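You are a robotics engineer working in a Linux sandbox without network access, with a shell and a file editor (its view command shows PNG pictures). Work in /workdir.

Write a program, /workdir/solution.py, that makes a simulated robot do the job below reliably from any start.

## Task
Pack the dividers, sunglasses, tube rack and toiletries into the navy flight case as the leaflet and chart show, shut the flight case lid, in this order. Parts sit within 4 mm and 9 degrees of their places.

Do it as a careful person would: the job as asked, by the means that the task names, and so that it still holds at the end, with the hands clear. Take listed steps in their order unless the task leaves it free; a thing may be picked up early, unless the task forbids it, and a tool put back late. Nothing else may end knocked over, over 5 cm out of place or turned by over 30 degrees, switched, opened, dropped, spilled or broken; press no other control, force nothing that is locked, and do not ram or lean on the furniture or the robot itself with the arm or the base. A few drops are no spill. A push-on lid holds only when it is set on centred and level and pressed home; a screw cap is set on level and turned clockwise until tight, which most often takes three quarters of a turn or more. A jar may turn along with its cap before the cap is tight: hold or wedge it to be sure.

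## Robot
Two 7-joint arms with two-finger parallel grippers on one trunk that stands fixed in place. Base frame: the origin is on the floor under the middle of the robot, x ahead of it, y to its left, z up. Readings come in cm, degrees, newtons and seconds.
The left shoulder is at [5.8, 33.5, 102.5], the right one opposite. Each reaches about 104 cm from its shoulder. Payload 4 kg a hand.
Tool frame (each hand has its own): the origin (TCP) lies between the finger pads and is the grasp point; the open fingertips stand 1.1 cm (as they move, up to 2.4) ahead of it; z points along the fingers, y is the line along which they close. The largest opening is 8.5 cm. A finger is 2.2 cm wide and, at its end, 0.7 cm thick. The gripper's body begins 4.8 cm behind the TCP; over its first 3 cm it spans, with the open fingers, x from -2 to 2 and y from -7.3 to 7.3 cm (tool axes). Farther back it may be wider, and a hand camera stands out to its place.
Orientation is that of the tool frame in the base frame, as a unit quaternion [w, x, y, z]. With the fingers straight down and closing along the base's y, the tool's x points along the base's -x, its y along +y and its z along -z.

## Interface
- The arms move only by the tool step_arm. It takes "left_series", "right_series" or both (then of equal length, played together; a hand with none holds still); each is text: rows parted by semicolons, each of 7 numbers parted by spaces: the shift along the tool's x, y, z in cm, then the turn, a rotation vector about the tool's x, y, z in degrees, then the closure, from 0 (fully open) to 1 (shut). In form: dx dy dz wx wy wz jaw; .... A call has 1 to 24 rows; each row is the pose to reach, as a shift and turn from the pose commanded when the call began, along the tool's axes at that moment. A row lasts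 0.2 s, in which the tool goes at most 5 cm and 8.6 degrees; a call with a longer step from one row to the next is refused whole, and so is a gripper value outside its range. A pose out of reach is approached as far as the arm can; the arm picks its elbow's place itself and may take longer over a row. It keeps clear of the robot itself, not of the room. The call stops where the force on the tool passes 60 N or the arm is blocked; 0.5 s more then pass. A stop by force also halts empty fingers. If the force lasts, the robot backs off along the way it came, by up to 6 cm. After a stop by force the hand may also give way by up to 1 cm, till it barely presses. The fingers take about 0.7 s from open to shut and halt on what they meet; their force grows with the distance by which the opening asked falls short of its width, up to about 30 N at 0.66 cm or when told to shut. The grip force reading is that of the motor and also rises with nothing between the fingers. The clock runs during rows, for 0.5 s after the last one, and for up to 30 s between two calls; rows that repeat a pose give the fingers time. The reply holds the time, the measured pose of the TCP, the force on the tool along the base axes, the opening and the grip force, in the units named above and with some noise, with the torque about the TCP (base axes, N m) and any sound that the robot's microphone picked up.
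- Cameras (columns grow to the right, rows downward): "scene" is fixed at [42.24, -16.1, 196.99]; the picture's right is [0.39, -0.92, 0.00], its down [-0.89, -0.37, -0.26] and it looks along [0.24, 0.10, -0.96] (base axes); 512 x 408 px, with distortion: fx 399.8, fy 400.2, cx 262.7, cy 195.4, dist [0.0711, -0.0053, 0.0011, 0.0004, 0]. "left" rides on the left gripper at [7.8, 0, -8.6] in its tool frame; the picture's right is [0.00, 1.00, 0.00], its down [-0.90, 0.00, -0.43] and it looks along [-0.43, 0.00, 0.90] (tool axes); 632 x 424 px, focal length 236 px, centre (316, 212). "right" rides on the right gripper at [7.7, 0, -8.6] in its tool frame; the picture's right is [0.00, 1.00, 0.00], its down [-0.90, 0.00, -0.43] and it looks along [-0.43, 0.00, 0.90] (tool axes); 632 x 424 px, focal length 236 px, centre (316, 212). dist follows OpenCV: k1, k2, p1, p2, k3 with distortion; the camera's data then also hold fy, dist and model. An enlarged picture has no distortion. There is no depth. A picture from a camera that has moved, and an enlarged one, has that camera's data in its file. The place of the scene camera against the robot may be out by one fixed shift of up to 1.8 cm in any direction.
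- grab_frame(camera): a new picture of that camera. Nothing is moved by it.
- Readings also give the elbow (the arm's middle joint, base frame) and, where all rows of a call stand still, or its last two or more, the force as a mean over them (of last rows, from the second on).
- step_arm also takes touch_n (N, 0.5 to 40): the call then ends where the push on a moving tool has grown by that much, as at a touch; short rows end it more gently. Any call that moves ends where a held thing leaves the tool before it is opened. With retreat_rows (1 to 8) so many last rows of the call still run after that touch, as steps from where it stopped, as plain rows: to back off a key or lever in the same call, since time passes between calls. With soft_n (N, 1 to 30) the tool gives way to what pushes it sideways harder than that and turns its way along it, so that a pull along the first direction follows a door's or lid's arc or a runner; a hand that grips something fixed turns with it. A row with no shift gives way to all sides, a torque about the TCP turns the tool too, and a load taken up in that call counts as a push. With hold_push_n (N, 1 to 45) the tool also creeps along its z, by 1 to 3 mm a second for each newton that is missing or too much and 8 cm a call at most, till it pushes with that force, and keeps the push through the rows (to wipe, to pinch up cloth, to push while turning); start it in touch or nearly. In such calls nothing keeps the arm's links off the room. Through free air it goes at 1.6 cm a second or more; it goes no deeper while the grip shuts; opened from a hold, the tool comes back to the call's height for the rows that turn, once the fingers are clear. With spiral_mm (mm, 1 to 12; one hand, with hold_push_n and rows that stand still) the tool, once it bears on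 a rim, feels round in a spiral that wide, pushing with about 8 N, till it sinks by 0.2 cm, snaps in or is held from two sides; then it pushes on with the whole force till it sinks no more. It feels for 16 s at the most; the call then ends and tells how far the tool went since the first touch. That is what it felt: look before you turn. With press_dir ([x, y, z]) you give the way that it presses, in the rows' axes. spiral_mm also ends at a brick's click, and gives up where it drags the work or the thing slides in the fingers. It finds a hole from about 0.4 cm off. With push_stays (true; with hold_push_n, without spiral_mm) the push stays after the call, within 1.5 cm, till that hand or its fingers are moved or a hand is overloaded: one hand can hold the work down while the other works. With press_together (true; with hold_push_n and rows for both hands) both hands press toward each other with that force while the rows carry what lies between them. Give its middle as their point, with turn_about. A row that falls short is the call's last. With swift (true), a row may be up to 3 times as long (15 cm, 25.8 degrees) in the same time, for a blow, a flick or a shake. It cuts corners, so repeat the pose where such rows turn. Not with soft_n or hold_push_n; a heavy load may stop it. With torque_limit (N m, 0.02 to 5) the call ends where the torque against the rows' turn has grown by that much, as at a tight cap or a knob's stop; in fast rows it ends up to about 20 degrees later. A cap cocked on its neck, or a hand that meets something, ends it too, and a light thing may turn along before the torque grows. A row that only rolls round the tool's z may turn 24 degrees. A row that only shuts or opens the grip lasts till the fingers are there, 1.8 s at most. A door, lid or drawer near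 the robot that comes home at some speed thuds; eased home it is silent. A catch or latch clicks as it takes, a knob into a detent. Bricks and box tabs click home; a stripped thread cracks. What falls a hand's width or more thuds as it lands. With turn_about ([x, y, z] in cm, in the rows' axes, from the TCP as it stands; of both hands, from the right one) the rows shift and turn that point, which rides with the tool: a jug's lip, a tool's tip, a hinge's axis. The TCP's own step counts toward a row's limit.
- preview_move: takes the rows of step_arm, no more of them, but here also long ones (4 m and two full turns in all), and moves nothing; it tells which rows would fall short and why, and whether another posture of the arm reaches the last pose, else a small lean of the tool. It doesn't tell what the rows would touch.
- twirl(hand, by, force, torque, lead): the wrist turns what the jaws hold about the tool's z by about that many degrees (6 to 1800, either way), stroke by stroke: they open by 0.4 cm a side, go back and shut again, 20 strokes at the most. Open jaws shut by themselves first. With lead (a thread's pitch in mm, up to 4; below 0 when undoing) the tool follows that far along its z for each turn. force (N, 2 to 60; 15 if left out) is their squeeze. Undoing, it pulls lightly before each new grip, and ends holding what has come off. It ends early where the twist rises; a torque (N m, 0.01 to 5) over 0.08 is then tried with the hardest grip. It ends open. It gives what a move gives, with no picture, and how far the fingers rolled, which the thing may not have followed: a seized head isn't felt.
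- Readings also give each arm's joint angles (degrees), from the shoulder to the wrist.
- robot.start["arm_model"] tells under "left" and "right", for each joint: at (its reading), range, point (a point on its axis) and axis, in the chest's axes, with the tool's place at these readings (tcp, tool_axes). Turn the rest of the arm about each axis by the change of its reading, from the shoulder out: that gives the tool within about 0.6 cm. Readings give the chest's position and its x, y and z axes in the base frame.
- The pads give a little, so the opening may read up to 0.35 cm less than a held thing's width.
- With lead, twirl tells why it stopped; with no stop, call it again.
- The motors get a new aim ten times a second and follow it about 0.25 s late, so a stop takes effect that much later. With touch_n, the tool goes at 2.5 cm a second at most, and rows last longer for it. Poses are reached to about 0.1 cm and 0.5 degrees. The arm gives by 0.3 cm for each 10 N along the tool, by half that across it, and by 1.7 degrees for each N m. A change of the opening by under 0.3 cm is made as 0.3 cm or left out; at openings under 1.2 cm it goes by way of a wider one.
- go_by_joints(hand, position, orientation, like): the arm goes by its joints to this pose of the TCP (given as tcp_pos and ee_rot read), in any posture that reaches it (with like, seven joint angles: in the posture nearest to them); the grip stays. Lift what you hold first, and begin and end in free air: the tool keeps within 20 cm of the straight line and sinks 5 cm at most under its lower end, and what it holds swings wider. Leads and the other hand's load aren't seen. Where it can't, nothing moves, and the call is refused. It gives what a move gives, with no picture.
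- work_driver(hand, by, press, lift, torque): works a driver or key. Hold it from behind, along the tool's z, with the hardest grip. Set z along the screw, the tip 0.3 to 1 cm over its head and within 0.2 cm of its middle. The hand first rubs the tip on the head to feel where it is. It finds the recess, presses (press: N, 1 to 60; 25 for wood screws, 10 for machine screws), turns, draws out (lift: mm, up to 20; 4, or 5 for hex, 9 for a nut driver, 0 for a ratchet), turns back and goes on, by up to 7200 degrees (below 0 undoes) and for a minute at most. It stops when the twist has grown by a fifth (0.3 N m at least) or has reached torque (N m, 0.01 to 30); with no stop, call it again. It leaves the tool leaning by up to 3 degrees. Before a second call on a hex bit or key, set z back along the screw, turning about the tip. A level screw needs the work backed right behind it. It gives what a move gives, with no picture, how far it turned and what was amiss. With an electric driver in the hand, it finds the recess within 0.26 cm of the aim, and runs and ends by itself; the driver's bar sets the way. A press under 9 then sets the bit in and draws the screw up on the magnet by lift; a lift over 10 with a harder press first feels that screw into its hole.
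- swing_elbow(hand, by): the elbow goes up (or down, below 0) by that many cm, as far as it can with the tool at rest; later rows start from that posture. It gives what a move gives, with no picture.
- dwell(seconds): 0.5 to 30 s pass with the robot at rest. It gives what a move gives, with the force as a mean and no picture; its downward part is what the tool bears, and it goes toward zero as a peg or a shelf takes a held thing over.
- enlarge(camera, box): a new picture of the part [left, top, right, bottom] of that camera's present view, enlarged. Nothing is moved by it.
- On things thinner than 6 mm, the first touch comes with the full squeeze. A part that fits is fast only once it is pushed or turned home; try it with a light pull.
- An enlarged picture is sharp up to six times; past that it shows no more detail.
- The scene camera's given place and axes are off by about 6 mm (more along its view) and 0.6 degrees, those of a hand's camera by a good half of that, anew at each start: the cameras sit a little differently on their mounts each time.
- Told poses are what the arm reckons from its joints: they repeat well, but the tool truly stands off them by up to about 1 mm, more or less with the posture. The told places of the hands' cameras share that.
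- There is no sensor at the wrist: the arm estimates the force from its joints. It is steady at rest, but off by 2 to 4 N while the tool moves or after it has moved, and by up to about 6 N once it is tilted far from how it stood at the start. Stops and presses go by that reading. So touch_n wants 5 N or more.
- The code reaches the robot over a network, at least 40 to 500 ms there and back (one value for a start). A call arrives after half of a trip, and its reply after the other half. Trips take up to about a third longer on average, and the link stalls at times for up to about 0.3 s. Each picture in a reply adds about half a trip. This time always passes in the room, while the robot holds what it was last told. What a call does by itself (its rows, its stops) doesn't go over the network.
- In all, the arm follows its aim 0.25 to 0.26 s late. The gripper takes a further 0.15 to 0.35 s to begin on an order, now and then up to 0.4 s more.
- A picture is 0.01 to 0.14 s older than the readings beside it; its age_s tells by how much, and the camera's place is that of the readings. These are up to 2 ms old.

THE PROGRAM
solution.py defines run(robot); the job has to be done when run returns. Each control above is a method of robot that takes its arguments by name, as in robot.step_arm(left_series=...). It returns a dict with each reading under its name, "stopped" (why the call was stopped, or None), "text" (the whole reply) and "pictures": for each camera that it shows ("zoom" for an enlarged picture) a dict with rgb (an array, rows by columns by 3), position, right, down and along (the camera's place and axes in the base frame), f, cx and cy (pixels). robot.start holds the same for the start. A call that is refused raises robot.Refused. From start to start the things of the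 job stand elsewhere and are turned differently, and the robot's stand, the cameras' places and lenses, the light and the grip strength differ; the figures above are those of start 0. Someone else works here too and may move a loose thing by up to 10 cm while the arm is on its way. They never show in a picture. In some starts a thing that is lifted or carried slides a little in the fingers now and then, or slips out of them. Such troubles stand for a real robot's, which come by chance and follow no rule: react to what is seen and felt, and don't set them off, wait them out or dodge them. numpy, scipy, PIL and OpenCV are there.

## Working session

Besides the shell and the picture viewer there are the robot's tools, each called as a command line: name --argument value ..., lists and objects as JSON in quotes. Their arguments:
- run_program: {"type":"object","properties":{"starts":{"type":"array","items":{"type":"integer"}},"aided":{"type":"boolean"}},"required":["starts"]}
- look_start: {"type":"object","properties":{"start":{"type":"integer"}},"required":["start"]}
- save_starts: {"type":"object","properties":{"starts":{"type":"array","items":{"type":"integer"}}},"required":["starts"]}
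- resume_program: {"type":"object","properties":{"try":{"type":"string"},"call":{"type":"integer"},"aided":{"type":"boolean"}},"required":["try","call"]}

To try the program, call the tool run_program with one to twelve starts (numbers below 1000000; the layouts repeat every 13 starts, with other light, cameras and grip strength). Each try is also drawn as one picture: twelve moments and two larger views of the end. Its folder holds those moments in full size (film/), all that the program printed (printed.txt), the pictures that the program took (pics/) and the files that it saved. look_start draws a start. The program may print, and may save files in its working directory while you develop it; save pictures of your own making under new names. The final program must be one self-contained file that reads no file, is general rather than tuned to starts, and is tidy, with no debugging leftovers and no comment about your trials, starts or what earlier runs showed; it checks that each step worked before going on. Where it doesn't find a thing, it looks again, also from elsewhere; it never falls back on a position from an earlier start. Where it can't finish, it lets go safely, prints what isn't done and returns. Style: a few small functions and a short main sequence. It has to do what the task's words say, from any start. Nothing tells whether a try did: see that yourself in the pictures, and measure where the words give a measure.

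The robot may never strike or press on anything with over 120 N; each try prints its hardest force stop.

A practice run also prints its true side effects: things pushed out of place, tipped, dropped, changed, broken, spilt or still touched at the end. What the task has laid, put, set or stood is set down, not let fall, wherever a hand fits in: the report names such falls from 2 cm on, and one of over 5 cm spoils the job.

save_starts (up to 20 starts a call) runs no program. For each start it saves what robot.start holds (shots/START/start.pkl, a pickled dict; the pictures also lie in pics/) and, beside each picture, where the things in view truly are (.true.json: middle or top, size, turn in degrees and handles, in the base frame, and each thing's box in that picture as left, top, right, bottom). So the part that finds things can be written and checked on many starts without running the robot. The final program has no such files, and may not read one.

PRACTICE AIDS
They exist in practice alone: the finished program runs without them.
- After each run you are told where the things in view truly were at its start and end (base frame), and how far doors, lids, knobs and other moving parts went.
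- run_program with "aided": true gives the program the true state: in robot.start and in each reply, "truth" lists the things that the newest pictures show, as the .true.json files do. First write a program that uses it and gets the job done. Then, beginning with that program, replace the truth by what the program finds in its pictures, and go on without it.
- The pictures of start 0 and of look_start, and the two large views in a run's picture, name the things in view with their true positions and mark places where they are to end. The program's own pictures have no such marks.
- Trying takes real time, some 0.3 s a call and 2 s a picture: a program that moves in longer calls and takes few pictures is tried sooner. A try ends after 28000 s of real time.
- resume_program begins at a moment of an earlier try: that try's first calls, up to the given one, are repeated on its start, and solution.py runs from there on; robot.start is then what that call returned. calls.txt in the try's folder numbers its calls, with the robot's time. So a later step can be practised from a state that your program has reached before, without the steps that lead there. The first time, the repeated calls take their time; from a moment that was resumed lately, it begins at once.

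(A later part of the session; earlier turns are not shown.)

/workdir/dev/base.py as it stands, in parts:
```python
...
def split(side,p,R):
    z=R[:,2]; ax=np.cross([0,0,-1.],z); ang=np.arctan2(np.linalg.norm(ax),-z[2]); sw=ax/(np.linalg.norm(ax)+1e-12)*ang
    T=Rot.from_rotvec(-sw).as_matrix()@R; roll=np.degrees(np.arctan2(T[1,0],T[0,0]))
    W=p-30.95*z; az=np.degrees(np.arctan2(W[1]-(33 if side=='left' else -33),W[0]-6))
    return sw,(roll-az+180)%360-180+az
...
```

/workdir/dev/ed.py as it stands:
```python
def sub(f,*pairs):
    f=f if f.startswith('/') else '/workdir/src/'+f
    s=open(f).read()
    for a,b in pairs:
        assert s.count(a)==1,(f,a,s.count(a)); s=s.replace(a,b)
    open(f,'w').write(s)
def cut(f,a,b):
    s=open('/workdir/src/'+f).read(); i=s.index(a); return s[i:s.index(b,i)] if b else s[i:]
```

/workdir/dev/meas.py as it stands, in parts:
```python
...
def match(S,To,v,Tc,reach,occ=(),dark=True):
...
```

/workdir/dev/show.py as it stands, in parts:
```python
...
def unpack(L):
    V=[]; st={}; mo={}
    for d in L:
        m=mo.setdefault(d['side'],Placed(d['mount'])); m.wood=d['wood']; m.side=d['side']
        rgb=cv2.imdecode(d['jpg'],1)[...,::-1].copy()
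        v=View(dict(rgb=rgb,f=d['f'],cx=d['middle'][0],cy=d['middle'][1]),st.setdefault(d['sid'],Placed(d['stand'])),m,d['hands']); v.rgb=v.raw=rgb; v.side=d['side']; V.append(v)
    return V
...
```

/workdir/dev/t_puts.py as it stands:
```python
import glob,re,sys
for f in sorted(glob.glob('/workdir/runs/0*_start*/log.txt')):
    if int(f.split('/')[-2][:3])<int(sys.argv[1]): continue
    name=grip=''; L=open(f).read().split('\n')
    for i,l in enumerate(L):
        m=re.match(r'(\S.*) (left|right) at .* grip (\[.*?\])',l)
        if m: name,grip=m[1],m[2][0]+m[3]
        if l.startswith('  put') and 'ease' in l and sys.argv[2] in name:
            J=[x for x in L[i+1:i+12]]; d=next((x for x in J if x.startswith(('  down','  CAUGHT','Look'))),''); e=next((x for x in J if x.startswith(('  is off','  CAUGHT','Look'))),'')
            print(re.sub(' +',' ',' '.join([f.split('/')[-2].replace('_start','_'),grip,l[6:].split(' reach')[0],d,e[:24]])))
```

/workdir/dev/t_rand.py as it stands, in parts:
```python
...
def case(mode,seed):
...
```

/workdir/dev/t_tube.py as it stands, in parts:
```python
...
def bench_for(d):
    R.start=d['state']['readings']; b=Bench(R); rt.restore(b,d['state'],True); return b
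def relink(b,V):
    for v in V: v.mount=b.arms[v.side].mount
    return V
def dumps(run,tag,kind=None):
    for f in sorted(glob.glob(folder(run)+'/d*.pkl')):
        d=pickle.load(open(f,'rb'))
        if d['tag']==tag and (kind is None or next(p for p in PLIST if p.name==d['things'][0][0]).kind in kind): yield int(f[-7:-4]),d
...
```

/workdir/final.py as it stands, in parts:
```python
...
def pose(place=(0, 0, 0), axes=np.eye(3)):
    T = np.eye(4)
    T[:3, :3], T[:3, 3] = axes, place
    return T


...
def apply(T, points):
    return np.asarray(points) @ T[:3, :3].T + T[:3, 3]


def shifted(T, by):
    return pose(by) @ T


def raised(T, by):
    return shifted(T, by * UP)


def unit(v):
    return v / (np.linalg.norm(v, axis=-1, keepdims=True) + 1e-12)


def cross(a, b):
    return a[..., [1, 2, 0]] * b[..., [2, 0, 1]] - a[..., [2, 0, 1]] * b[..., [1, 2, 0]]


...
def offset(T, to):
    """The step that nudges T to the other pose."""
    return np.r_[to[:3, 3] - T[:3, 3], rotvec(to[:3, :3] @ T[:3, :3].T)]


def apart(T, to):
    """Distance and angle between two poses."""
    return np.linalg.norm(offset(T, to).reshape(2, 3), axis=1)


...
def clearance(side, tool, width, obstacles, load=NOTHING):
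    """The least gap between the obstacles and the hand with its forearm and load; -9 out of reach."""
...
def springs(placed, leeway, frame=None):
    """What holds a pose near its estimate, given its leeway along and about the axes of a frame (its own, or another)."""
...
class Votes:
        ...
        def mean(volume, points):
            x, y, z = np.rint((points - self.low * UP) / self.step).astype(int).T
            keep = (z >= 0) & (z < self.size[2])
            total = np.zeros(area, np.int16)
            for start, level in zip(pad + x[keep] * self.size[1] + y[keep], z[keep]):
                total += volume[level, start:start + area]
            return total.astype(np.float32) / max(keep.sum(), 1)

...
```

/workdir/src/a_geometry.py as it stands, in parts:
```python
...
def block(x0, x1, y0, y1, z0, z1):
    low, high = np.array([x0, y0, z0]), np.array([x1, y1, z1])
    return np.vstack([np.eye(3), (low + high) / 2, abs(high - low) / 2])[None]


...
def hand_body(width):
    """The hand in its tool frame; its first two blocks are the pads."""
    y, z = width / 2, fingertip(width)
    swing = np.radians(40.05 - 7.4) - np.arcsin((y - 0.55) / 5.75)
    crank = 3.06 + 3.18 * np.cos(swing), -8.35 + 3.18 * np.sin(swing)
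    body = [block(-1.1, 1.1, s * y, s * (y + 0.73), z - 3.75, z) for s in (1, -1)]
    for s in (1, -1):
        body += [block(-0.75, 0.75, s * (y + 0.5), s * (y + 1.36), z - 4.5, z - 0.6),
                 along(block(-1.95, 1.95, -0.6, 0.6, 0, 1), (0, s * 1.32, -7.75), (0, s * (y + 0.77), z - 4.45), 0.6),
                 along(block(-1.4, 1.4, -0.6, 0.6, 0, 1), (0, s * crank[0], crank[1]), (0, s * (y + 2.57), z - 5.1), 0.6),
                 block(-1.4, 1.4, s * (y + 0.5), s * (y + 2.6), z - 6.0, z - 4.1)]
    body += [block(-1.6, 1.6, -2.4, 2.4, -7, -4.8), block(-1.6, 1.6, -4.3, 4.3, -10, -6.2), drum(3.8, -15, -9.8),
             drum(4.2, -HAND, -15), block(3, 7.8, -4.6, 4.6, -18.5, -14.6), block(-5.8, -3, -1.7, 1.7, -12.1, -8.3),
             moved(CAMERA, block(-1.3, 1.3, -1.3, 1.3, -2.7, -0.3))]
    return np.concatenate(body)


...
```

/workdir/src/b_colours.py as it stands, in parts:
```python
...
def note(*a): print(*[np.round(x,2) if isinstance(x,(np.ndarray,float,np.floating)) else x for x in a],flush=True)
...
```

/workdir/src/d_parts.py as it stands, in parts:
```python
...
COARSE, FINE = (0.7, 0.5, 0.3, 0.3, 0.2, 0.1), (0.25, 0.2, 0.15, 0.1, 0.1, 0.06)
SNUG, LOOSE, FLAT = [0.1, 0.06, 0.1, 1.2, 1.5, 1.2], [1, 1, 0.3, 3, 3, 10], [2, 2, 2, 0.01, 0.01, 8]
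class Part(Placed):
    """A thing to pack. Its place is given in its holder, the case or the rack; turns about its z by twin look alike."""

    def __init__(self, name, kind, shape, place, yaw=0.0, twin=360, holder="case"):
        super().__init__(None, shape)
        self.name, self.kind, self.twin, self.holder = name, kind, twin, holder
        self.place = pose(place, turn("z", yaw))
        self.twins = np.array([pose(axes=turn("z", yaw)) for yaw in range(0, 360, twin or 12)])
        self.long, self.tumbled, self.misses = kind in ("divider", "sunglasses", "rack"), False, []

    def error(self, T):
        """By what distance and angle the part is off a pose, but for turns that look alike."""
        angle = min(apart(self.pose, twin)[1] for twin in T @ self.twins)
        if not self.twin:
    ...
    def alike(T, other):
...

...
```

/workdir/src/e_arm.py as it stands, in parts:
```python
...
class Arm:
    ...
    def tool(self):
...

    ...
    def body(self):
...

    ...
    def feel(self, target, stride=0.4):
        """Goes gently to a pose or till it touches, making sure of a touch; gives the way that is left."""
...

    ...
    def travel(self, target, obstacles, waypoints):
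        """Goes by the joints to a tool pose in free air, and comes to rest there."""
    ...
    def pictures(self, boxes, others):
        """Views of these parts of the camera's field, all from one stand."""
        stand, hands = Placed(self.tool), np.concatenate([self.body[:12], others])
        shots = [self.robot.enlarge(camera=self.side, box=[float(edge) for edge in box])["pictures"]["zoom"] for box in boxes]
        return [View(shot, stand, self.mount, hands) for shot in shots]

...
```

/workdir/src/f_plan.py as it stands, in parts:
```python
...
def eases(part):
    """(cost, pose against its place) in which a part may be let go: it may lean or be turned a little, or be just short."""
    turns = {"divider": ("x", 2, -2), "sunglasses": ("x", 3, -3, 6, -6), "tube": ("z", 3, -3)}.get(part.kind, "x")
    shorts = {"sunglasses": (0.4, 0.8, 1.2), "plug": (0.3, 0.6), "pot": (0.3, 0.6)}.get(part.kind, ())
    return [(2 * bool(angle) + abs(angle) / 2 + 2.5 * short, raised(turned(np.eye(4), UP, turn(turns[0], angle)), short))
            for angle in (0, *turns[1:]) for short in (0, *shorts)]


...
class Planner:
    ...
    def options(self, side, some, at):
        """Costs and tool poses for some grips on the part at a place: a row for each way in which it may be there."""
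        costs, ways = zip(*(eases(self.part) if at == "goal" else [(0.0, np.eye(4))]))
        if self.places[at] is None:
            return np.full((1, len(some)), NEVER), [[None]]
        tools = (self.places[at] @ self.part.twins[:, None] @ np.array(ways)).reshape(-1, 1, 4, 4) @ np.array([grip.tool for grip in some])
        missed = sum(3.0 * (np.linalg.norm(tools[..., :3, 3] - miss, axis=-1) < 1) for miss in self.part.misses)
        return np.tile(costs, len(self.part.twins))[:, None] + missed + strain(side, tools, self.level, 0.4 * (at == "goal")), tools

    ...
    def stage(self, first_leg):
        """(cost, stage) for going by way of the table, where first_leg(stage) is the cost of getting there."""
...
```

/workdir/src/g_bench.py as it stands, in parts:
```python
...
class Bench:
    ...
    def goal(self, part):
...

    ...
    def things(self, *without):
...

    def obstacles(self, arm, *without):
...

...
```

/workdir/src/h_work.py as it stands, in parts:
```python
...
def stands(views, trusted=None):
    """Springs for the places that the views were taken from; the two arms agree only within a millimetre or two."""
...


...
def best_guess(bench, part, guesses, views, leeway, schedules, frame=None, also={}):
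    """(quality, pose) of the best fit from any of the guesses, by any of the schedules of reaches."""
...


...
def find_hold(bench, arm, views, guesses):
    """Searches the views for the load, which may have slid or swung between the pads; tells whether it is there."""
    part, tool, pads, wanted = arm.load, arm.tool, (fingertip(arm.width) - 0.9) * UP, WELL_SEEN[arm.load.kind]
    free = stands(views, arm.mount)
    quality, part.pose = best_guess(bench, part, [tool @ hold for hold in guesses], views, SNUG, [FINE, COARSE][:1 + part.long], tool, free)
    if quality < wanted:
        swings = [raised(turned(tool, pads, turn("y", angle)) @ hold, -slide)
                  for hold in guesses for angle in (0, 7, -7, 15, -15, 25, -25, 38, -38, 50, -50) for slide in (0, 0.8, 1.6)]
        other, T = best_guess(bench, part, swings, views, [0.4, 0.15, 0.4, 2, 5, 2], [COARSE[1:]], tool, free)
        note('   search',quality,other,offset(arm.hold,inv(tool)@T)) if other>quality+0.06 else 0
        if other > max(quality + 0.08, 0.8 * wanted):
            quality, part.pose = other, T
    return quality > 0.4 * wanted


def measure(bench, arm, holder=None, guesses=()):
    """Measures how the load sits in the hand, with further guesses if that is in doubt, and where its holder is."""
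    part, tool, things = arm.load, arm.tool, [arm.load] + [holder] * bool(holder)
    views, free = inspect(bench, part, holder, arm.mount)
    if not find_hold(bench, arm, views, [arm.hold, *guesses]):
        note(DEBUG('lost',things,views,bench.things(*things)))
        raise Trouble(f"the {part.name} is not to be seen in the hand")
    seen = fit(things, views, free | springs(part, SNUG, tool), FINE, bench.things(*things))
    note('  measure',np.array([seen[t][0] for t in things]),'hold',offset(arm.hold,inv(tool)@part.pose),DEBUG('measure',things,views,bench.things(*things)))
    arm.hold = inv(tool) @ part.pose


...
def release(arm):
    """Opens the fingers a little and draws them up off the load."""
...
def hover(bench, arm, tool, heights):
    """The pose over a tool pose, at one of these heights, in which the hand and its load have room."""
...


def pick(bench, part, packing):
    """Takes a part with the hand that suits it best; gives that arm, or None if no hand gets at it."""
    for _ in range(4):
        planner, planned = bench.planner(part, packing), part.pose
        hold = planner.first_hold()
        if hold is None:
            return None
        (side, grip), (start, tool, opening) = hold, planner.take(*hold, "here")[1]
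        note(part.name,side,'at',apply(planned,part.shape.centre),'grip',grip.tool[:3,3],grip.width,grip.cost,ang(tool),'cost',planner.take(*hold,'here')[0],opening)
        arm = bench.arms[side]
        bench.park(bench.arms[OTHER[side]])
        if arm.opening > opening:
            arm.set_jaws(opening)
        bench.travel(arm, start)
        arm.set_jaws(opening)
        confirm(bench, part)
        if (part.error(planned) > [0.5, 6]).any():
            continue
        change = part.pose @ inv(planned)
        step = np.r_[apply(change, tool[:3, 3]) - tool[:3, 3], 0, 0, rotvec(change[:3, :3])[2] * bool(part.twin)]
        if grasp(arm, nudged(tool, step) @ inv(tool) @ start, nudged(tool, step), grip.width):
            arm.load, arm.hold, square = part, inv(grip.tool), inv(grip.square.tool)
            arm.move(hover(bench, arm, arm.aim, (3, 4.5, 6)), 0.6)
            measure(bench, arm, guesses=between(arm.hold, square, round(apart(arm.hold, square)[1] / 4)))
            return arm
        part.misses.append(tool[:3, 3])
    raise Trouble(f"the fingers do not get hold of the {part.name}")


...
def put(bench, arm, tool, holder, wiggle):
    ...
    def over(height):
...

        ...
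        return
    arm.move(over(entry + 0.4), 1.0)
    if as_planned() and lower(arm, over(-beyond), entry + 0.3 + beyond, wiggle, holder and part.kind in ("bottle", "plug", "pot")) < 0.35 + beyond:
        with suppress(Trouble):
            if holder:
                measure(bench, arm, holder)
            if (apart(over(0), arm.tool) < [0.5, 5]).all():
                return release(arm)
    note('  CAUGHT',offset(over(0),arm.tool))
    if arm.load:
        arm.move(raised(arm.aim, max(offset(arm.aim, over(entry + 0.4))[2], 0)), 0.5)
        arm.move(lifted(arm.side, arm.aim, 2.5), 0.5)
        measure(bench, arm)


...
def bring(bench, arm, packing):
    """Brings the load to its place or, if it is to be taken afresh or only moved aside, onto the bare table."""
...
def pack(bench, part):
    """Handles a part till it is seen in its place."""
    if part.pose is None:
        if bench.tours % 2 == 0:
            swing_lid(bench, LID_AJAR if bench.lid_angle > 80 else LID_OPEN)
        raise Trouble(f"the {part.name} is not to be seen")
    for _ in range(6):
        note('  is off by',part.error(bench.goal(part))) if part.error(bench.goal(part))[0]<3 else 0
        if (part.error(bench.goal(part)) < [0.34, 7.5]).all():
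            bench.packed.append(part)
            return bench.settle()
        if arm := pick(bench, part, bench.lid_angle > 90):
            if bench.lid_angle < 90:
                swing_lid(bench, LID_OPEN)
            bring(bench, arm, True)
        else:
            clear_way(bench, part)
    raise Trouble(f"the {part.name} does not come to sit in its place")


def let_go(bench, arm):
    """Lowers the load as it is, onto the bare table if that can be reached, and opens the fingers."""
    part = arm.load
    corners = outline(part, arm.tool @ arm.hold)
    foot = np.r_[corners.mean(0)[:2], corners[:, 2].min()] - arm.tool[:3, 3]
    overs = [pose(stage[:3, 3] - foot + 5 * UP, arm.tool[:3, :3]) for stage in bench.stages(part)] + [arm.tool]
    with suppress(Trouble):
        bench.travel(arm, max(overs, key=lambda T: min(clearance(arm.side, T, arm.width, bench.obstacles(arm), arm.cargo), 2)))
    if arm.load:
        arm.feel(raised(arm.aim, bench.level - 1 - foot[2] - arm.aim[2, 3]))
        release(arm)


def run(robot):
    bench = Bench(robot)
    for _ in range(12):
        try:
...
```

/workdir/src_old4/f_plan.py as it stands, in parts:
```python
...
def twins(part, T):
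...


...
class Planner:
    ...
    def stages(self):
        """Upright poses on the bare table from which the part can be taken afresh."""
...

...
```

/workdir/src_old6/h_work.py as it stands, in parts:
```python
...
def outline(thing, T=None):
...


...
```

```bash
cd /workdir; cat > dev/t_x.py <<'E'
import glob,re,numpy as np,collections
S=collections.defaultdict(list)
for f in sorted(glob.glob('/workdir/runs/0[12]*/log.txt')):
    if int(f.split('/')[-2][:3])<16: continue
    cur=None; acc=None; n=0
    for l in open(f):
        m=re.match(r'(\S[\w ]+) (left|right) at .*grip \[(.*?)\] ([\d.]+) ([\d.]+)',l)
        if m: cur=(m.group(1),m.group(2)) if float(m.group(5))==0 else None; acc=np.zeros(6); n=0
        m=re.match(r'  measure .* hold \[(.*?)\]',l)
        if m and cur:
            acc=acc+np.array(m.group(1).split(),float); n+=1
            if n==3: S[cur[0]].append((f.split('/')[-2],cur[1],acc.copy()))
np.set_printoptions(suppress=True,linewidth=200,precision=2)
for k,v in S.items():
    A=np.array([a for *_,a in v]); print(k.ljust(18),len(A),'mean',A.mean(0),'sd',A.std(0))
print([(r[4:],s[0],round(a[3],1)) for r,s,a in S['divider']][-70:])
E
python dev/t_x.py | sed 's/np.float64//g; s/start//g'
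```

```text
divider            89 mean [ 0.    0.02  0.05  0.35 -0.02  0.05] sd [0.06 0.08 0.08 1.68 0.44 0.47]
green sunglasses   19 mean [-0.01  0.03  0.05 -0.14 -0.27 -0.06] sd [0.03 0.07 0.08 1.14 0.24 0.24]
tube rack          21 mean [-0.02 -0.03 -0.    0.06 -0.12 -0.03] sd [0.04 0.02 0.07 0.08 0.19 0.09]
sun cream          17 mean [ 0.06  0.07 -0.02 -0.8  -0.32 -0.37] sd [0.16 0.2  0.15 1.44 1.19 1.08]
night cream        32 mean [-0.02 -0.02  0.03  1.73 -0.12 -0.85] sd [0.14 0.14 0.17 2.86 0.85 2.79]
foot cream         19 mean [-0.07  0.05 -0.01 -0.3  -0.45  0.91] sd [0.11 0.15 0.1  2.45 1.06 2.5 ]
hand gel           18 mean [ 0.01 -0.07 -0.    0.62 -0.1   0.08] sd [0.11 0.14 0.12 1.35 0.65 3.29]
perfume            19 mean [-0.   -0.01 -0.1   0.08 -0.28  1.78] sd [0.07 0.04 0.08 0.34 0.51 5.71]
lip balm           19 mean [-0.04 -0.01 -0.07  0.34 -0.42  0.74] sd [0.25 0.14 0.08 1.12 2.08 5.75]
earplug pot        15 mean [-0.04  0.01  0.03  0.32 -0.57  0.39] sd [0.1  0.05 0.09 1.13 1.22 1.16]
mint tin           16 mean [ 0.04 -0.   -0.01  0.08  0.28 -0.27] sd [0.07 0.05 0.07 0.44 0.76 0.73]
face wash          17 mean [-0.04 -0.03  0.13  0.11 -0.22  0.26] sd [0.09 0.08 0.48 0.99 0.88 1.35]
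plug               2 mean [ 0.01 -0.02  0.07 -0.62  1.2  -0.35] sd [0.09 0.04 0.   0.16 0.06 0.4 ]
yellow sunglasses  7 mean [ 0.02  0.02  0.12 -0.12 -0.08 -0.17] sd [0.07 0.03 0.17 0.56 0.26 0.27]
[('33', 'l', (-1.4)), ('33', 'l', (0.8)), ('34', 'l', (0.8)), ('34', 'l', (1.0)), ('34', 'l', (-0.7)), ('35', 'l', (1.0)), ('35', 'l', (1.3)), ('35', 'l', (-0.8)), ('36', 'l', (-1.7)), ('36', 'l', (1.2)), ('36', 'l', (-0.3)), ('37', 'l', (-1.8)), ('37', 'l', (-0.3)), ('37', 'l', (-0.2)), ('38', 'r', (1.6)), ('38', 'r', (-1.0)), ('39', 'l', (1.0)), ('39', 'l', (0.0)), ('39', 'l', (1.2)), ('40', 'l', (-0.9)), ('40', 'l', (-0.5)), ('40', 'l', (-0.0)), ('42', 'l', (-1.7)), ('42', 'l', (-1.3)), ('42', 'l', (-1.0)), ('41', 'l', (2.8)), ('41', 'l', (2.8)), ('41', 'l', (2.9)), ('41', 'l', (2.9)), ('41', 'l', (2.8)), ('41', 'l', (2.9)), ('41', 'l', (3.2)), ('41', 'l', (3.1)), ('41', 'l', (3.3)), ('41', 'l', (3.1)), ('41', 'l', (3.2)), ('41', 'l', (3.1)), ('41', 'l', (3.1)), ('41', 'l', (3.0)), ('41', 'l', (3.1)), ('41', 'l', (3.0)), ('41', 'l', (3.0)), ('41', 'l', (3.1)), ('41', 'l', (0.3)), ('41', 'l', (-2.7)), ('41', 'l', (-3.0)), ('41', 'l', (-1.4)), ('43', 'l', (-0.8)), ('43', 'l', (0.1)), ('45', 'l', (-2.1)), ('45', 'l', (1.0)), ('45', 'l', (0.5)), ('46', 'l', (-0.7)), ('46', 'l', (-0.3)), ('46', 'l', (0.6)), ('47', 'l', (-1.4)), ('48', 'l', (0.7)), ('48', 'l', (-0.0)), ('49', 'l', (-1.0)), ('49', 'l', (-1.3)), ('49', 'l', (0.3)), ('50', 'l', (-0.6)), ('50', 'l', (-0.5)), ('50', 'l', (0.4)), ('51', 'l', (-1.3)), ('51', 'l', (-1.0)), ('51', 'l', (2.0)), ('55', 'l', (-1.5)), ('55', 'l', (1.1)), ('55', 'l', (-0.2))]
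```

```bash
cd /workdir/dev; export OMP_NUM_THREADS=1 OPENBLAS_NUM_THREADS=1; python t_plan.py 0 0 2 7 > before.txt 2>&1; cat > e1.py <<'E'
from ed import *
sub('d_parts.py',('self.long, self.tumbled, self.misses = kind in ("divider", "sunglasses", "rack"), False, []','self.long, self.tumbled, self.failures = kind in ("divider", "sunglasses", "rack"), False, []'),
('''turns about its z by twin look alike."""
''','''turns about its z by twin look alike.

    Its failures are the places of the TCP where taking it or setting it down did not work.
    """
'''))
sub('f_plan.py',('"divider": ("x", 2, -2)','"divider": ("x", 2, -2, 4, -4)'),
('''        missed = sum(3.0 * (np.linalg.norm(tools[..., :3, 3] - miss, axis=-1) < 1) for miss in self.part.misses)
''','''        failed = sum(np.maximum(2 - 1.7 * np.linalg.norm(tools[..., :3, 3] - spot, axis=-1), 0) for spot in self.part.failures)
'''),('[:, None] + missed + strain','[:, None] + failed + strain'))
sub('h_work.py',('        part.misses.append(tool[:3, 3])\n','        part.failures += [tool[:3, 3]] * 2\n'),
('''    note('  CAUGHT',offset(over(0),arm.tool))
''','''    note('  CAUGHT',offset(over(0),arm.tool))
    part.failures.append(tool[:3, 3])
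'''),
('''    for _ in range(6):
        note('  is off''','''    for attempt in range(6):
        note('  is off'''),
('''            bring(bench, arm, True)
''','''            bring(bench, arm, True)
            part.failures += [(bench.goal(part) @ twin @ inv(arm.hold))[:3, 3] for twin in part.twins[:2] if attempt]
'''),
(cut('h_work.py','def let_go','def run'),'''def let_go(bench, arm):
    """Lowers the load as it is, onto the nearest clear place on the table, and opens the fingers."""
    part, corners = arm.load, outline(arm.load)
    middle, low = corners.mean(0), corners[:, 2].min()
    spots = sorted([middle] + [stage[:3, 3] for stage in bench.stages(part)], key=lambda spot: np.linalg.norm(spot - middle))
    downs = [shifted(arm.tool, [*(spot - middle)[:2], bench.level + 1.5 - low]) for spot in spots]
    down = max(downs, key=lambda T: min(clearance(arm.side, T, arm.width, bench.obstacles(arm), arm.cargo), 0.8))
    with suppress(Trouble):
        if apart(arm.tool, down)[0] > 4:
            bench.travel(arm, hover(bench, arm, down, (2, 4)))
    if arm.load:
        arm.feel(raised(arm.aim, bench.level - 1 - outline(part)[:, 2].min()))
        release(arm)


'''))
E
python e1.py; grep -n "misses" *.py | head; python t_plan.py 0 0 2 7 > after.txt 2>&1; diff <(sed 's/ [0-9.]*s$//' before.txt) <(sed 's/ [0-9.]*s$//' after.txt); grep -c . after.txt
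```

```text
e1.py:2:sub('d_parts.py',('self.long, self.tumbled, self.misses = kind in ("divider", "sunglasses", "rack"), False, []','self.long, self.tumbled, self.failures = kind in ("divider", "sunglasses", "rack"), False, []'),
e1.py:10:('''        missed = sum(3.0 * (np.linalg.norm(tools[..., :3, 3] - miss, axis=-1) < 1) for miss in self.part.misses)
e1.py:13:sub('h_work.py',('        part.misses.append(tool[:3, 3])\n','        part.failures += [tool[:3, 3]] * 2\n'),
20c20
< 2 divider left [-0.4  0.   4.1] w1.1 g0.0 take 0.1 t15 h-87 r-90 o3.4 -> goal 5.3 t16 h-83 r-90
---
> 2 divider left [-0.4  0.   4.1] w1.1 g0.0 take 0.1 t15 h-87 r-90 o3.4 -> goal 4.9 t16 h-76 r-91
57
```

```bash
cd /workdir/dev; cat t_tube.py | head -40; cat rt.py | head -70
```

```text
"""re-measures tubes in dumps; prints hold against square"""
from show import *
import rt,sys
from h_work import *
class R:
    start={}
def bench_for(d):
    R.start=d['state']['readings']; b=Bench(R); rt.restore(b,d['state'],True); return b
def relink(b,V):
    for v in V: v.mount=b.arms[v.side].mount
    return V
def dumps(run,tag,kind=None):
    for f in sorted(glob.glob(folder(run)+'/d*.pkl')):
        d=pickle.load(open(f,'rb'))
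        if d['tag']==tag and (kind is None or next(p for p in PLIST if p.name==d['things'][0][0]).kind in kind): yield int(f[-7:-4]),d
PLIST=packing_list()
if __name__=='__main__':
  import h_work
  h_work.note=lambda *a:0
  out=[]
  for run in sys.argv[1:]:
    for n,d in dumps(run,'measure',['tube']):
        b=bench_for(d); V=relink(b,unpack(d['views'])); arm=next(a for a in b.arms.values() if a.load); part=arm.load
        if arm.width>2: continue
        b.look=lambda p:V
        old=inv(arm.tool)@part.pose
        def desc(H):
            x=H[:3,0]*np.sign(H[:3,0]@np.cross([0,1,0],H[:3,2]))
            top=apply(H,[0,0,part.shape.corners[:,2].max()-1.6])
            return np.r_[np.degrees(np.arcsin(x[1])),np.degrees(np.arcsin(H[1,2])),top,np.degrees(np.arctan2(H[0,2],-H[2,2])),H[:3,3]]
        # square start
        H=arm.hold; D=desc(H); top=part.shape.corners[:,2].max()-1.6
        ax=turn('y',-D[5])@np.diag([1,-1,-1.]); arm.hold=pose(D[2:5]*[1,0,1]-ax[:,2]*top,ax)
        holder=b.holder(part) if len(d['things'])>1 else None
        try: measure(b,arm,holder,[arm.hold])
        except Trouble as e: print(e)
        new=desc(arm.hold); out.append(np.r_[desc(old),new])
        if '-v' in os.environ.get('V',''): print(run,n,part.name[:5],arm.side[0],len(V),'old',desc(old)[:6].round(1),'new',new[:6].round(2),new[6:].round(2))
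  o=np.array(out); print(len(o),'old rms twist,lean,y',np.sqrt((o[:,[0,1,3]]**2).mean(0)),'new',np.sqrt((o[:,[9,10,12]]**2).mean(0)))
"""run-time helpers for development"""
import os,sys,pickle,time,traceback
os.environ['OMP_NUM_THREADS']=os.environ['OPENBLAS_NUM_THREADS']='1'
sys.path.insert(0,'/workdir/src')
import h_work
from h_work import *
cv2.setNumThreads(1)
np.set_printoptions(precision=2,suppress=True,linewidth=200)
def pack_views(views):
    return [dict(jpg=cv2.imencode('.jpg',v.rgb[...,::-1],[cv2.IMWRITE_JPEG_QUALITY,97,cv2.IMWRITE_JPEG_SAMPLING_FACTOR,cv2.IMWRITE_JPEG_SAMPLING_FACTOR_444])[1],f=v.f,middle=v.middle,stand=v.stand.pose,sid=id(v.stand),mount=v.mount.pose,side=v.mount.side,wood=v.mount.wood,hands=v.hands) for v in views]
N=[0]; B=[]
def state(b): return dict(case=b.case.pose,lid=b.lid_angle,poses=[p.pose for p in b.parts],packed=[b.parts.index(p) for p in b.packed],tours=b.tours,walls=b.walls,level=b.level,boards=b.boards,bare=b.bare,tumbled=[p.tumbled for p in b.parts],
    arms={s:dict(mount=a.mount.pose,wood=getattr(a.mount,'wood',None),opening=a.opening,load=a.load and b.parts.index(a.load),hold=a.hold) for s,a in b.arms.items()},readings={k:v for k,v in b.arms['left'].readings.items() if k not in('pictures','arm_model')})
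def floor(b):
    if b.level is None: return
    b.floor=Votes([], (44, -66, b.level + 0.2), (112, 66, b.level + 0.5), 0.4, NOTHING)
    if b.bare is not None and b.bare.shape[1]==3:
        m=np.zeros(b.floor.size[:2],np.uint8)
        for c,r in zip(b.floor.cells(b.bare),b.bare[:,2]): cv2.circle(m,(int(c[1]),int(c[0])),int(r/.4),1,-1)
        b.bare=m|cv2.dilate(b.floor.covered([p for p in b.to_pack if p.pose is not None and outline(p)[:,2].min()<b.level+.3]),np.ones((7,7)))
def restore(b,S,readings=False):
    b.case.pose,b.lid_angle,b.tours,b.walls,b.level,b.boards,b.bare=[S[k] for k in 'case lid tours walls level boards bare'.split()]
    for p,T in zip(b.parts,S['poses']): p.pose=T
    b.packed=[b.parts[i] for i in S['packed']]
    for p,t in zip(b.parts,S.get('tumbled',[])): p.tumbled=t
    floor(b)
    for s,a in b.arms.items():
        d=S['arms'][s]; a.mount.pose,a.mount.wood,a.opening,a.hold=d['mount'],d['wood'],d['opening'],d['hold']; a.load=None if d['load'] is None else b.parts[d['load']]
        if readings: a.readings.update(S['readings']); a.aim=a.tool
    if b.case.pose is not None: b.lid.pose=lid_pose(b.case.pose,b.lid_angle)
def debug(tag,things,views,others):
    N[0]+=1
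    pickle.dump(dict(tag=tag,things=[(getattr(t,'name','lid' if tag=='lid' else 'case'),t.pose) for t in things],views=pack_views(views),others=others,state=state(B[-1])),open('d%03d.pkl'%N[0],'wb')); return '#%d@%d'%(N[0],B[-1].arms['left'].readings['time'])
init=Bench.__init__
def bench_init(b,robot):
    init(b,robot); B.append(b)
    for s,a in b.arms.items(): a.mount.side=s
Bench.__init__=bench_init
def number(): return int(os.getcwd().split('start')[-1].split('_')[0])
def preload(b,k):
    b.case.pose,ms,st,P,b.boards,b.walls,b.bare=pickle.load(open('/workdir/dev/cache/all%d.pkl'%k,'rb')); b.level=b.case.pose[2,3]; b.tours=1; b.settle()
    b.walls[0]=block(40,150,-99,99,0,b.level)[0]
    for p,T in zip(b.parts,P): p.pose=T
    floor(b)
    for s,(m,w) in pickle.load(open('/workdir/dev/cache/mounts%d.pkl'%k,'rb')).items(): b.arms[s].mount.wood=w; b.arms[s].mount.pose=m
def logged(f,robot):
    """runs f with the log in a file; prints the gist"""
    HOOK['debug']=debug; t0=time.time()
    with open('log.txt','w') as o:
        old=sys.stdout; sys.stdout=o
        try: f(robot)
        except Exception: print('CRASH'); traceback.print_exc(file=o)
        sys.stdout=old
    L=open('log.txt').read().split('\n'); print(*[l for l in L if l.startswith(('Looking','Not done','All is','CRASH'))],'caught',sum('CAUGHT' in l for l in L),'real %d cpu %d MB %d'%(time.time()-t0,time.process_time(),__import__('resource').getrusage(0).ru_maxrss//1024))
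```

```bash
cd /workdir/dev; export OMP_NUM_THREADS=1 OPENBLAS_NUM_THREADS=1; cat > t_x.py <<'E'
from t_tube import *
import h_work
h_work.note=lambda *a:0
S0=list(SNUG); out=[]
def desc(H,p):
    # lean, twist, y of top, y of bottom
    return np.r_[np.degrees(np.arcsin(H[1,2])),np.degrees(np.arcsin(H[1,0])),apply(H,[0,0,3])[1],H[1,3]]
for run in sys.argv[1:]:
    rows=[]
    for n,d in list(dumps(run,'measure',['divider']))[:12]:
        b=bench_for(d); V=relink(b,unpack(d['views'])); arm=next(a for a in b.arms.values() if a.load); part=arm.load
        if arm.width>2 or len(d['things'])<2: continue
        b.look=lambda p:V; old=inv(arm.tool)@part.pose
        y=np.array([0,np.sign(old[1,1]),0]); z=unit(old[:3,2]*[1,0,1]); sq=pose(apply(old,[0,0,2.6])*[1,0,1]-2.6*z,np.c_[np.cross(y,z),y,z])
        r=[]
        for lean in (1.2,.05):
            SNUG[3]=lean; arm.hold=sq; b.case.pose=d['state']['case']
            for _ in range(2): measure(b,arm,b.case)
            q=fit([part],V,springs(part,[1e-3]*6),FINE[-1:],b.things(part))[part][0]
            r+=[*desc(arm.hold,part),q]
        rows.append(r)
    rows=np.array(rows); out+=list(rows); print(run,len(rows),'mean',rows.mean(0).round(2),'rms',np.sqrt((rows**2).mean(0)).round(2))
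print(np.sqrt((np.array(out)**2).mean(0)).round(3))
E
timeout 560 python t_x.py 021_43 021_45 021_49 021_51 021_55 021_46 020_38 020_36
```

```text
021_43 9 mean [ 0.19 -0.23  0.02  0.01  0.69  0.01 -0.22  0.02  0.02  0.68] rms [0.72 0.24 0.02 0.04 0.69 0.02 0.24 0.02 0.02 0.69]
021_45 9 mean [-0.12 -0.1   0.03  0.03  0.69 -0.02 -0.13  0.03  0.03  0.68] rms [1.54 0.13 0.03 0.08 0.69 0.05 0.15 0.03 0.03 0.68]
021_49 9 mean [-0.78 -0.06 -0.01  0.03  0.74 -0.04 -0.09 -0.   -0.    0.74] rms [1.18 0.09 0.01 0.05 0.74 0.06 0.11 0.01 0.01 0.74]
021_51 9 mean [-0.23 -0.04  0.04  0.05  0.76 -0.03 -0.07  0.04  0.04  0.74] rms [1.62 0.07 0.04 0.09 0.76 0.05 0.1  0.04 0.04 0.74]
021_55 9 mean [-0.4  -0.08  0.07  0.09  0.74 -0.01 -0.09  0.07  0.07  0.73] rms [1.03 0.12 0.07 0.1  0.74 0.03 0.11 0.07 0.07 0.74]
021_46 9 mean [-0.21 -0.15  0.03  0.04  0.73 -0.02 -0.14  0.03  0.03  0.73] rms [0.77 0.17 0.03 0.05 0.74 0.05 0.16 0.03 0.03 0.73]
020_38 7 mean [-1.71  0.12 -0.12 -0.03  0.7  -0.3   0.31 -0.11 -0.1   0.67] rms [1.74 0.19 0.12 0.03 0.7  0.4  0.4  0.12 0.1  0.67]
020_36 9 mean [-0.25 -0.01  0.02  0.03  0.73 -0.   -0.03  0.02  0.02  0.72] rms [1.08 0.08 0.02 0.06 0.73 0.02 0.07 0.02 0.02 0.73]
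[1.25 0.15 0.05 0.07 0.72 0.13 0.19 0.05 0.05 0.72]
```

```bash
cd /workdir/dev; export OMP_NUM_THREADS=1 OPENBLAS_NUM_THREADS=1; grep -n "SNUG" ../src/*.py | cut -c1-170; cat > e1.py <<'E'
from ed import *
sub('f_plan.py',('"divider": ("x", 2, -2, 4, -4)','"divider": ("x", 2, -2, 3, -3)'))
sub('h_work.py',
('''    free = stands(views, arm.mount)
    quality, part.pose = best_guess(bench, part, [tool @ hold for hold in guesses], views, SNUG, [FINE''','''    free = stands(views, arm.mount)
    quality, part.pose = best_guess(bench, part, [tool @ hold for hold in guesses], views, part.play, [FINE'''),
('swings, views, [0.4, 0.15, 0.4, 2, 5, 2], [COARSE[1:]]','swings, views, part.play * [4, 2.5, 4, 1.7, 3.3, 1.7], [COARSE[1:]]'),
('free | springs(part, SNUG, tool), FINE','free | springs(part, part.play, tool), FINE'),
('''            arm.load, arm.hold, square = part, inv(grip.tool), inv(grip.square.tool)
''','''            square = inv(grip.square.tool)
            arm.load, arm.hold = part, square if part.kind == "divider" else inv(grip.tool)
'''))
sub('d_parts.py',
('''    Its failures are the places of the TCP where taking it or setting it down did not work.
''','''    Its play is how it may shift and turn between the pads, against which a divider lies flat.
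    Its failures are the places of the TCP where taking it or setting it down did not work.
'''),
('''        self.long, self.tumbled''','''        self.play = np.multiply(SNUG, [1, 1, 1, 0.04 if kind == "divider" else 1, 1, 1])
        self.long, self.tumbled'''))
E
python e1.py; python t_plan.py 3 2
```

```text
../src/d_parts.py:8:SNUG, LOOSE, FLAT = [0.1, 0.06, 0.1, 1.2, 1.5, 1.2], [1, 1, 0.3, 3, 3, 10], [2, 2, 2, 0.01, 0.01, 8]
../src/h_work.py:38:        quality, T = best_guess(bench, part, [T], views, SNUG, [FINE], None, free)
../src/h_work.py:72:    quality, part.pose = best_guess(bench, part, [tool @ hold for hold in guesses], views, SNUG, [FINE, COARSE][:1 + part.long], tool, free)
../src/h_work.py:90:    seen = fit(things, views, free | springs(part, SNUG, tool), FINE, bench.things(*things))
2 divider left [-0.4  0.   4.1] w1.1 g0.0 take 0.1 t15 h-87 r-90 o3.4 -> goal 5.1 t16 h-79 r-90 0.1s
2 white sunglasses left [ 3.2 -0.3  6. ] w2.0 g3.1 take 0.5 t12 h-4 r-95 o3.5 -> goal 1.3 t12 h0 r-90 4.5s
2 yellow sunglasses left [1.3 0.1 5. ] w2.0 g0.8 take 1.2 t50 h-47 r129 o5.5 -> 3 8.8 t55 h-40 r126 7.3s
2 night cream right [0.  1.2 5.8] w2.9 g2.0 take 0.2 t24 h89 r-89 o6.4 -> goal 2.5 t25 h0 r179 0.4s
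2 foot cream right [1.1 0.  8.2] w1.2 g0.0 take 0.8 t45 h39 r-140 o4.7 -> goal 2.6 t45 h89 r-90 0.0s
2 plug right [0.2 0.  4.3] w3.4 g0.0 take 0.0 t8 h6 r-172 o5.7 -> 0 6.8 t7 h180 r0 1.2s
2 mint tin left [0.  0.  3.3] w4.0 g0.0 take 0.1 t0 h-19 r-9 o6.3 -> goal 4.2 t0 h59 r47 7.6s
2 total 22s
```

```bash
cd /workdir/dev; export OMP_NUM_THREADS=1 OPENBLAS_NUM_THREADS=1; python t_puts.py 18 "mint tin" | cut -c1-200 | tail -50
```

```text
018_26 r[-0.19 0. 3.25] t7 h43 r46 ease 0.0 gap -0.27 down [ 0.02 -0.01 0.16] [-2.7 -2.1 4.8] is off by [0.04 0.65]
018_27 l[0. 0. 3.26] t5 h-136 r-126 ease -0.0 gap -0.19 down [ 0.04 -0.04 0.01] [ 5.1 -1.2 4.9] is off by [0.16 0.76]
019_28 l[0. 0. 3.26] t0 h-114 r-131 ease 0.0 gap -0.25 down [ 0.03 -0.04 0.33] [ 0. -1.3 4.1] is off by [0.06 0.57]
019_30 r[-0.38 0. 3.71] t15 h46 r47 ease -0.0 gap -0.32 down [0.04 0.02 0.18] [-2.7 -3.7 3.7] is off by [0.09 1.21]
019_31 r[-0.19 0. 3.25] t7 h46 r48 ease 0.0 gap -0.31 down [0. 0. 0.38] [-0.4 -0.6 4.4] is off by [0.11 0.57]
020_32 r[-0.19 0. 3.25] t7 h48 r47 ease -0.0 gap -0.33 down [0.04 0.02 0.4 ] [0.7 0. 4.9] is off by [0.07 0.27]
020_33 l[0. 0. 3.26] t0 h-13 r47 ease -0.0 gap -0.29 down [0.03 0. 0.12] [2.1 0.9 3.6] is off by [0.08 0.5 ]
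020_34 r[-0.19 0. 3.25] t8 h48 r48 ease -0.0 gap -0.25 down [0.05 0. 0.49] [0.8 0.5 1.5] is off by [0.08 0.42]
020_35 r[-0.19 0. 3.25] t7 h48 r47 ease 0.0 gap -0.28 down [ 0.03 -0.01 0.47] [ 0.1 -0.2 2.7] is off by [0.11 0.92]
020_37 l[0. 0. 3.26] t0 h-16 r47 ease 0.0 gap -0.28 down [0.01 0. 0.2 ] [-3.4 -1.6 4.7] is off by [0.08 1.36]
020_39 r[-0.19 0. 3.25] t9 h46 r48 ease 0.0 gap -0.34 down [0. 0.01 0.16] [-0.6 -1.9 4.1] is off by [0.08 0.34]
020_40 l[0. 0. 3.26] t1 h155 r131 ease -0.0 gap -0.23 down [-0.04 0.01 0.35] [0.1 1.5 0.3] is off by [0.02 0.64]
021_41 l[0. 0. 3.26] t2 h125 r131 ease -0.0 gap -0.27 Looking again: the mint tin slipped out of the fingers. Looking again: the mint 
021_43 r[-0.38 0. 3.71] t14 h47 r48 ease -0.0 gap -0.26 down [0.06 0.02 0.14] [0.5 0.1 3. ] is off by [0.12 1.3 ]
021_46 l[0. 0. 3.26] t0 h27 r47 ease 0.0 gap -0.26 down [-0.01 0.01 0.16] [-2. 1.8 3. ] is off by [0.07 0.6 ]
021_49 r[-0.19 0. 3.25] t7 h46 r47 ease 0.0 gap -0.26 down [0.03 0.04 0.6 ] [-2.2 0.7 7.5] CAUGHT [-0.17 0.02 0
021_49 r[-0.19 0. 3.25] t7 h46 r47 ease 0.0 gap -0.28 down [ 0.02 -0.04 0.59] [-1. 0.3 3.6] CAUGHT [ 0.1 0.06 0
021_49 r[-0.19 0. 3.25] t7 h46 r48 ease 0.0 gap -0.28 down [ 0.11 -0.02 0.61] [-4.1 2.6 2.5] CAUGHT [-0.5 -0.34 0
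021_49 r[-0.19 0. 3.25] t6 h47 r47 ease -0.0 gap -0.28 down [0.04 0.13 1.44] [-1.2 0.2 3.8] CAUGHT [-0.21 0.08 0
021_49 r[-0.19 0. 3.25] t6 h50 r49 ease -0.0 gap -0.26 down [ 0.05 -0.01 0.64] [-1.4 2.4 3.3] CAUGHT [ 0.13 0.13 0
021_49 r[-0.19 0. 3.25] t5 h48 r49 ease 0.0 gap -0.25 down [-0.11 0.05 0.59] [0.3 2.3 2.2] CAUGHT [-0.24 -0.05 0
021_49 r[0. 0. 3.26] t2 h63 r50 ease -0.0 gap -0.26 down [-0.05 -0.01 0.34] [-1.5 2.1 5.9] is off by [0.07 0.43]
021_51 r[0.19 0. 3.25] t6 h134 r-47 ease -0.0 gap -0.33 down [-0.01 0. 0.23] [-0.4 0.5 4.7] is off by [0.08 0.16]
021_55 r[-0.19 0. 3.25] t8 h45 r48 ease 0.0 gap -0.28 down [-0.03 0.1 0.53] [0.9 0. 1. ] is off by [0.08 0.66]
```

```bash
cd /workdir/dev; export OMP_NUM_THREADS=1 OPENBLAS_NUM_THREADS=1; cat > e1.py <<'E'
from ed import *
sub('a_geometry.py',('''        body += [block(-0.75, 0.75, s * (y + 0.5), s * (y + 1.36), z - 4.5, z - 0.6),
''','''        body += [block(-0.75, 0.75, s * (y + 0.5), s * (y + 1.1), z - 2.0, z - 0.6),
                 block(-0.75, 0.75, s * (y + 0.5), s * (y + 1.36), z - 4.5, z - 2.0),
'''))
sub('e_arm.py',('self.body[:12]','self.body[:14]'))
E
python e1.py; (python t_plan.py 0 0 2 7 > after.txt 2>&1 &); python t_plan.py 0 4 6 10 12 | grep "mint\|pot\|plug"; sleep 10; diff <(sed 's/ [0-9.]*s$//' before.txt) <(sed 's/ [0-9.]*s$//' after.txt) | grep '^[<>]' | sort -k2,4 -s | cut -c1-130
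```

```text
4 plug right [-0.2  0.   4.8] w3.4 g0.3 take 0.0 t7 h-59 r-62 o5.7 -> goal 2.2 t8 h0 r0 1.2s
4 earplug pot left [0.  0.  3.8] w3.2 g0.0 take 0.0 t2 h-71 r6 o5.5 -> goal 0.3 t0 h-35 r36 0.1s
4 mint tin right [-0.4  0.   3.7] w4.0 g0.3 take 0.1 t15 h-65 r-65 o6.3 -> goal 4.1 t16 h48 r48 6.6s
6 plug left [0.  0.  5.2] w3.4 g0.9 take 0.0 t0 h-91 r-142 o5.7 -> goal 1.5 t0 h-65 r0 2.0s
6 earplug pot right [-0.2  0.   3.7] w3.2 g0.0 take 0.0 t7 h-126 r-126 o5.5 -> goal 0.3 t8 h-36 r-35 0.1s
6 mint tin left [-0.2  0.   3.8] w4.0 g0.3 take 0.0 t7 h-52 r-49 o6.3 -> goal 3.5 t7 h120 r120 10.3s
10 plug right [0.  0.  5.2] w3.4 g0.9 take 0.0 t0 h0 r-82 o5.7 -> goal 1.5 t0 h83 r0 2.0s
10 earplug pot right [0.  0.  3.8] w3.2 g0.0 take 0.0 t0 h136 r19 o5.5 -> goal 0.3 t0 h83 r36 0.1s
10 mint tin right [-0.2  0.   3.8] w4.0 g0.3 take 0.0 t7 h-97 r-102 o6.3 -> goal 3.5 t8 h120 r120 5.9s
12 plug right [0.  0.  5.2] w3.4 g0.9 take 0.0 t1 h12 r42 o5.7 -> goal 1.5 t0 h-20 r0 1.4s
12 earplug pot left [0.  0.  3.8] w3.2 g0.0 take 0.0 t1 h22 r-8 o5.5 -> goal 0.3 t0 h-20 r35 0.1s
12 mint tin right [0.  0.  3.8] w4.0 g0.3 take 0.5 t0 h114 r-1 o6.3 -> goal 3.0 t0 h-20 r47 5.5s
< 0 green sunglasses left [ 0.  -0.   5.7] w2.0 g0.0 take 0.0 t1 h-6 r-91 o4.3 -> goal 1.6 t0 h-170 r-89
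> 0 green sunglasses left [ 0.  -0.   5.7] w2.0 g0.0 take 0.0 t1 h-6 r-91 o4.3 -> goal 1.2 t0 h-170 r-89
< 0 mint tin right [-0.2  0.   3.8] w4.0 g0.3 take 0.0 t7 h110 r111 o6.3 -> goal 4.4 t7 h48 r48
> 0 mint tin right [-0.2  0.   3.8] w4.0 g0.3 take 0.0 t7 h110 r111 o6.3 -> goal 3.6 t7 h48 r48
< 2 divider left [-0.4  0.   4.1] w1.1 g0.0 take 0.1 t15 h-87 r-90 o3.4 -> goal 5.3 t16 h-83 r-90
> 2 divider left [-0.4  0.   4.1] w1.1 g0.0 take 0.1 t15 h-87 r-90 o3.4 -> goal 5.1 t16 h-79 r-90
< 2 mint tin left [0.  0.  3.3] w4.0 g0.0 take 0.1 t0 h-19 r-9 o6.3 -> goal 4.2 t0 h59 r47
> 2 mint tin left [0.  0.  3.8] w4.0 g0.3 take 0.0 t0 h-19 r-9 o6.3 -> goal 3.0 t0 h59 r47
< 2 perfume left [-0.2  0.   7.5] w2.4 g0.0 take 0.0 t7 h-125 r-128 o4.7 -> goal 0.1 t7 h-59 r-60
> 2 perfume left [-0.2  0.   7.5] w2.4 g0.0 take 0.0 t7 h-125 r-128 o4.7 -> goal 0.0 t7 h-95 r-96
< 2 white sunglasses left [ 3.2 -0.3  6. ] w2.0 g3.1 take 0.5 t12 h-4 r-95 o3.5 -> goal 1.3 t12 h0 r-90
> 2 white sunglasses left [ 0.  -0.3  5.6] w2.0 g1.5 take 0.5 t12 h-4 r-95 o3.5 -> goal 2.3 t12 h0 r-90
< 7 earplug pot right [0.8 0.  4. ] w3.2 g0.3 take 0.6 t38 h39 r-137 o5.5 -> goal 1.3 t35 h0 r-179
> 7 earplug pot right [0.8 0.  4. ] w3.2 g0.3 take 0.6 t38 h39 r-137 o5.5 -> goal 0.8 t35 h-12 r168
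< 7 green sunglasses left [ 0.  -0.   5.7] w2.0 g0.0 take 0.0 t1 h0 r-86 o4.3 -> goal 1.6 t0 h-34 r-89
> 7 green sunglasses left [ 0.  -0.   5.7] w2.0 g0.0 take 0.0 t1 h0 r-86 o4.3 -> goal 1.3 t0 h-34 r-89
< 7 mint tin left [0.  0.  3.3] w4.0 g0.0 take 0.1 t1 h-78 r-8 o6.3 -> goal 4.2 t0 h-34 r48
> 7 mint tin left [0.  0.  3.8] w4.0 g0.3 take 0.0 t1 h-78 r-8 o6.3 -> goal 3.0 t0 h-34 r48
< 7 white sunglasses left [ 0.  -0.2  5.7] w2.0 g0.8 take 0.2 t7 h5 r-86 o3.5 -> goal 3.2 t6 h0 r-89
> 7 white sunglasses left [ 0.  -0.2  5.7] w2.0 g0.8 take 0.1 t7 h5 r93 o4.3 -> goal 3.2 t6 h0 r90
< 7 yellow sunglasses left [-5.   2.4  0.5] w0.6 g0.9 take 1.9 t41 h2 r-177 o1.1 PASS 3.9 [ 0.6 -0.   5.5] t71 h-65 r159 t63 h118 
> 7 yellow sunglasses left [-5.   2.4  0.5] w0.6 g0.9 take 1.9 t41 h2 r-177 o1.1 PASS 3.5 [ 0.6 -0.   5.5] t71 h-65 r159 t63 h118 
```

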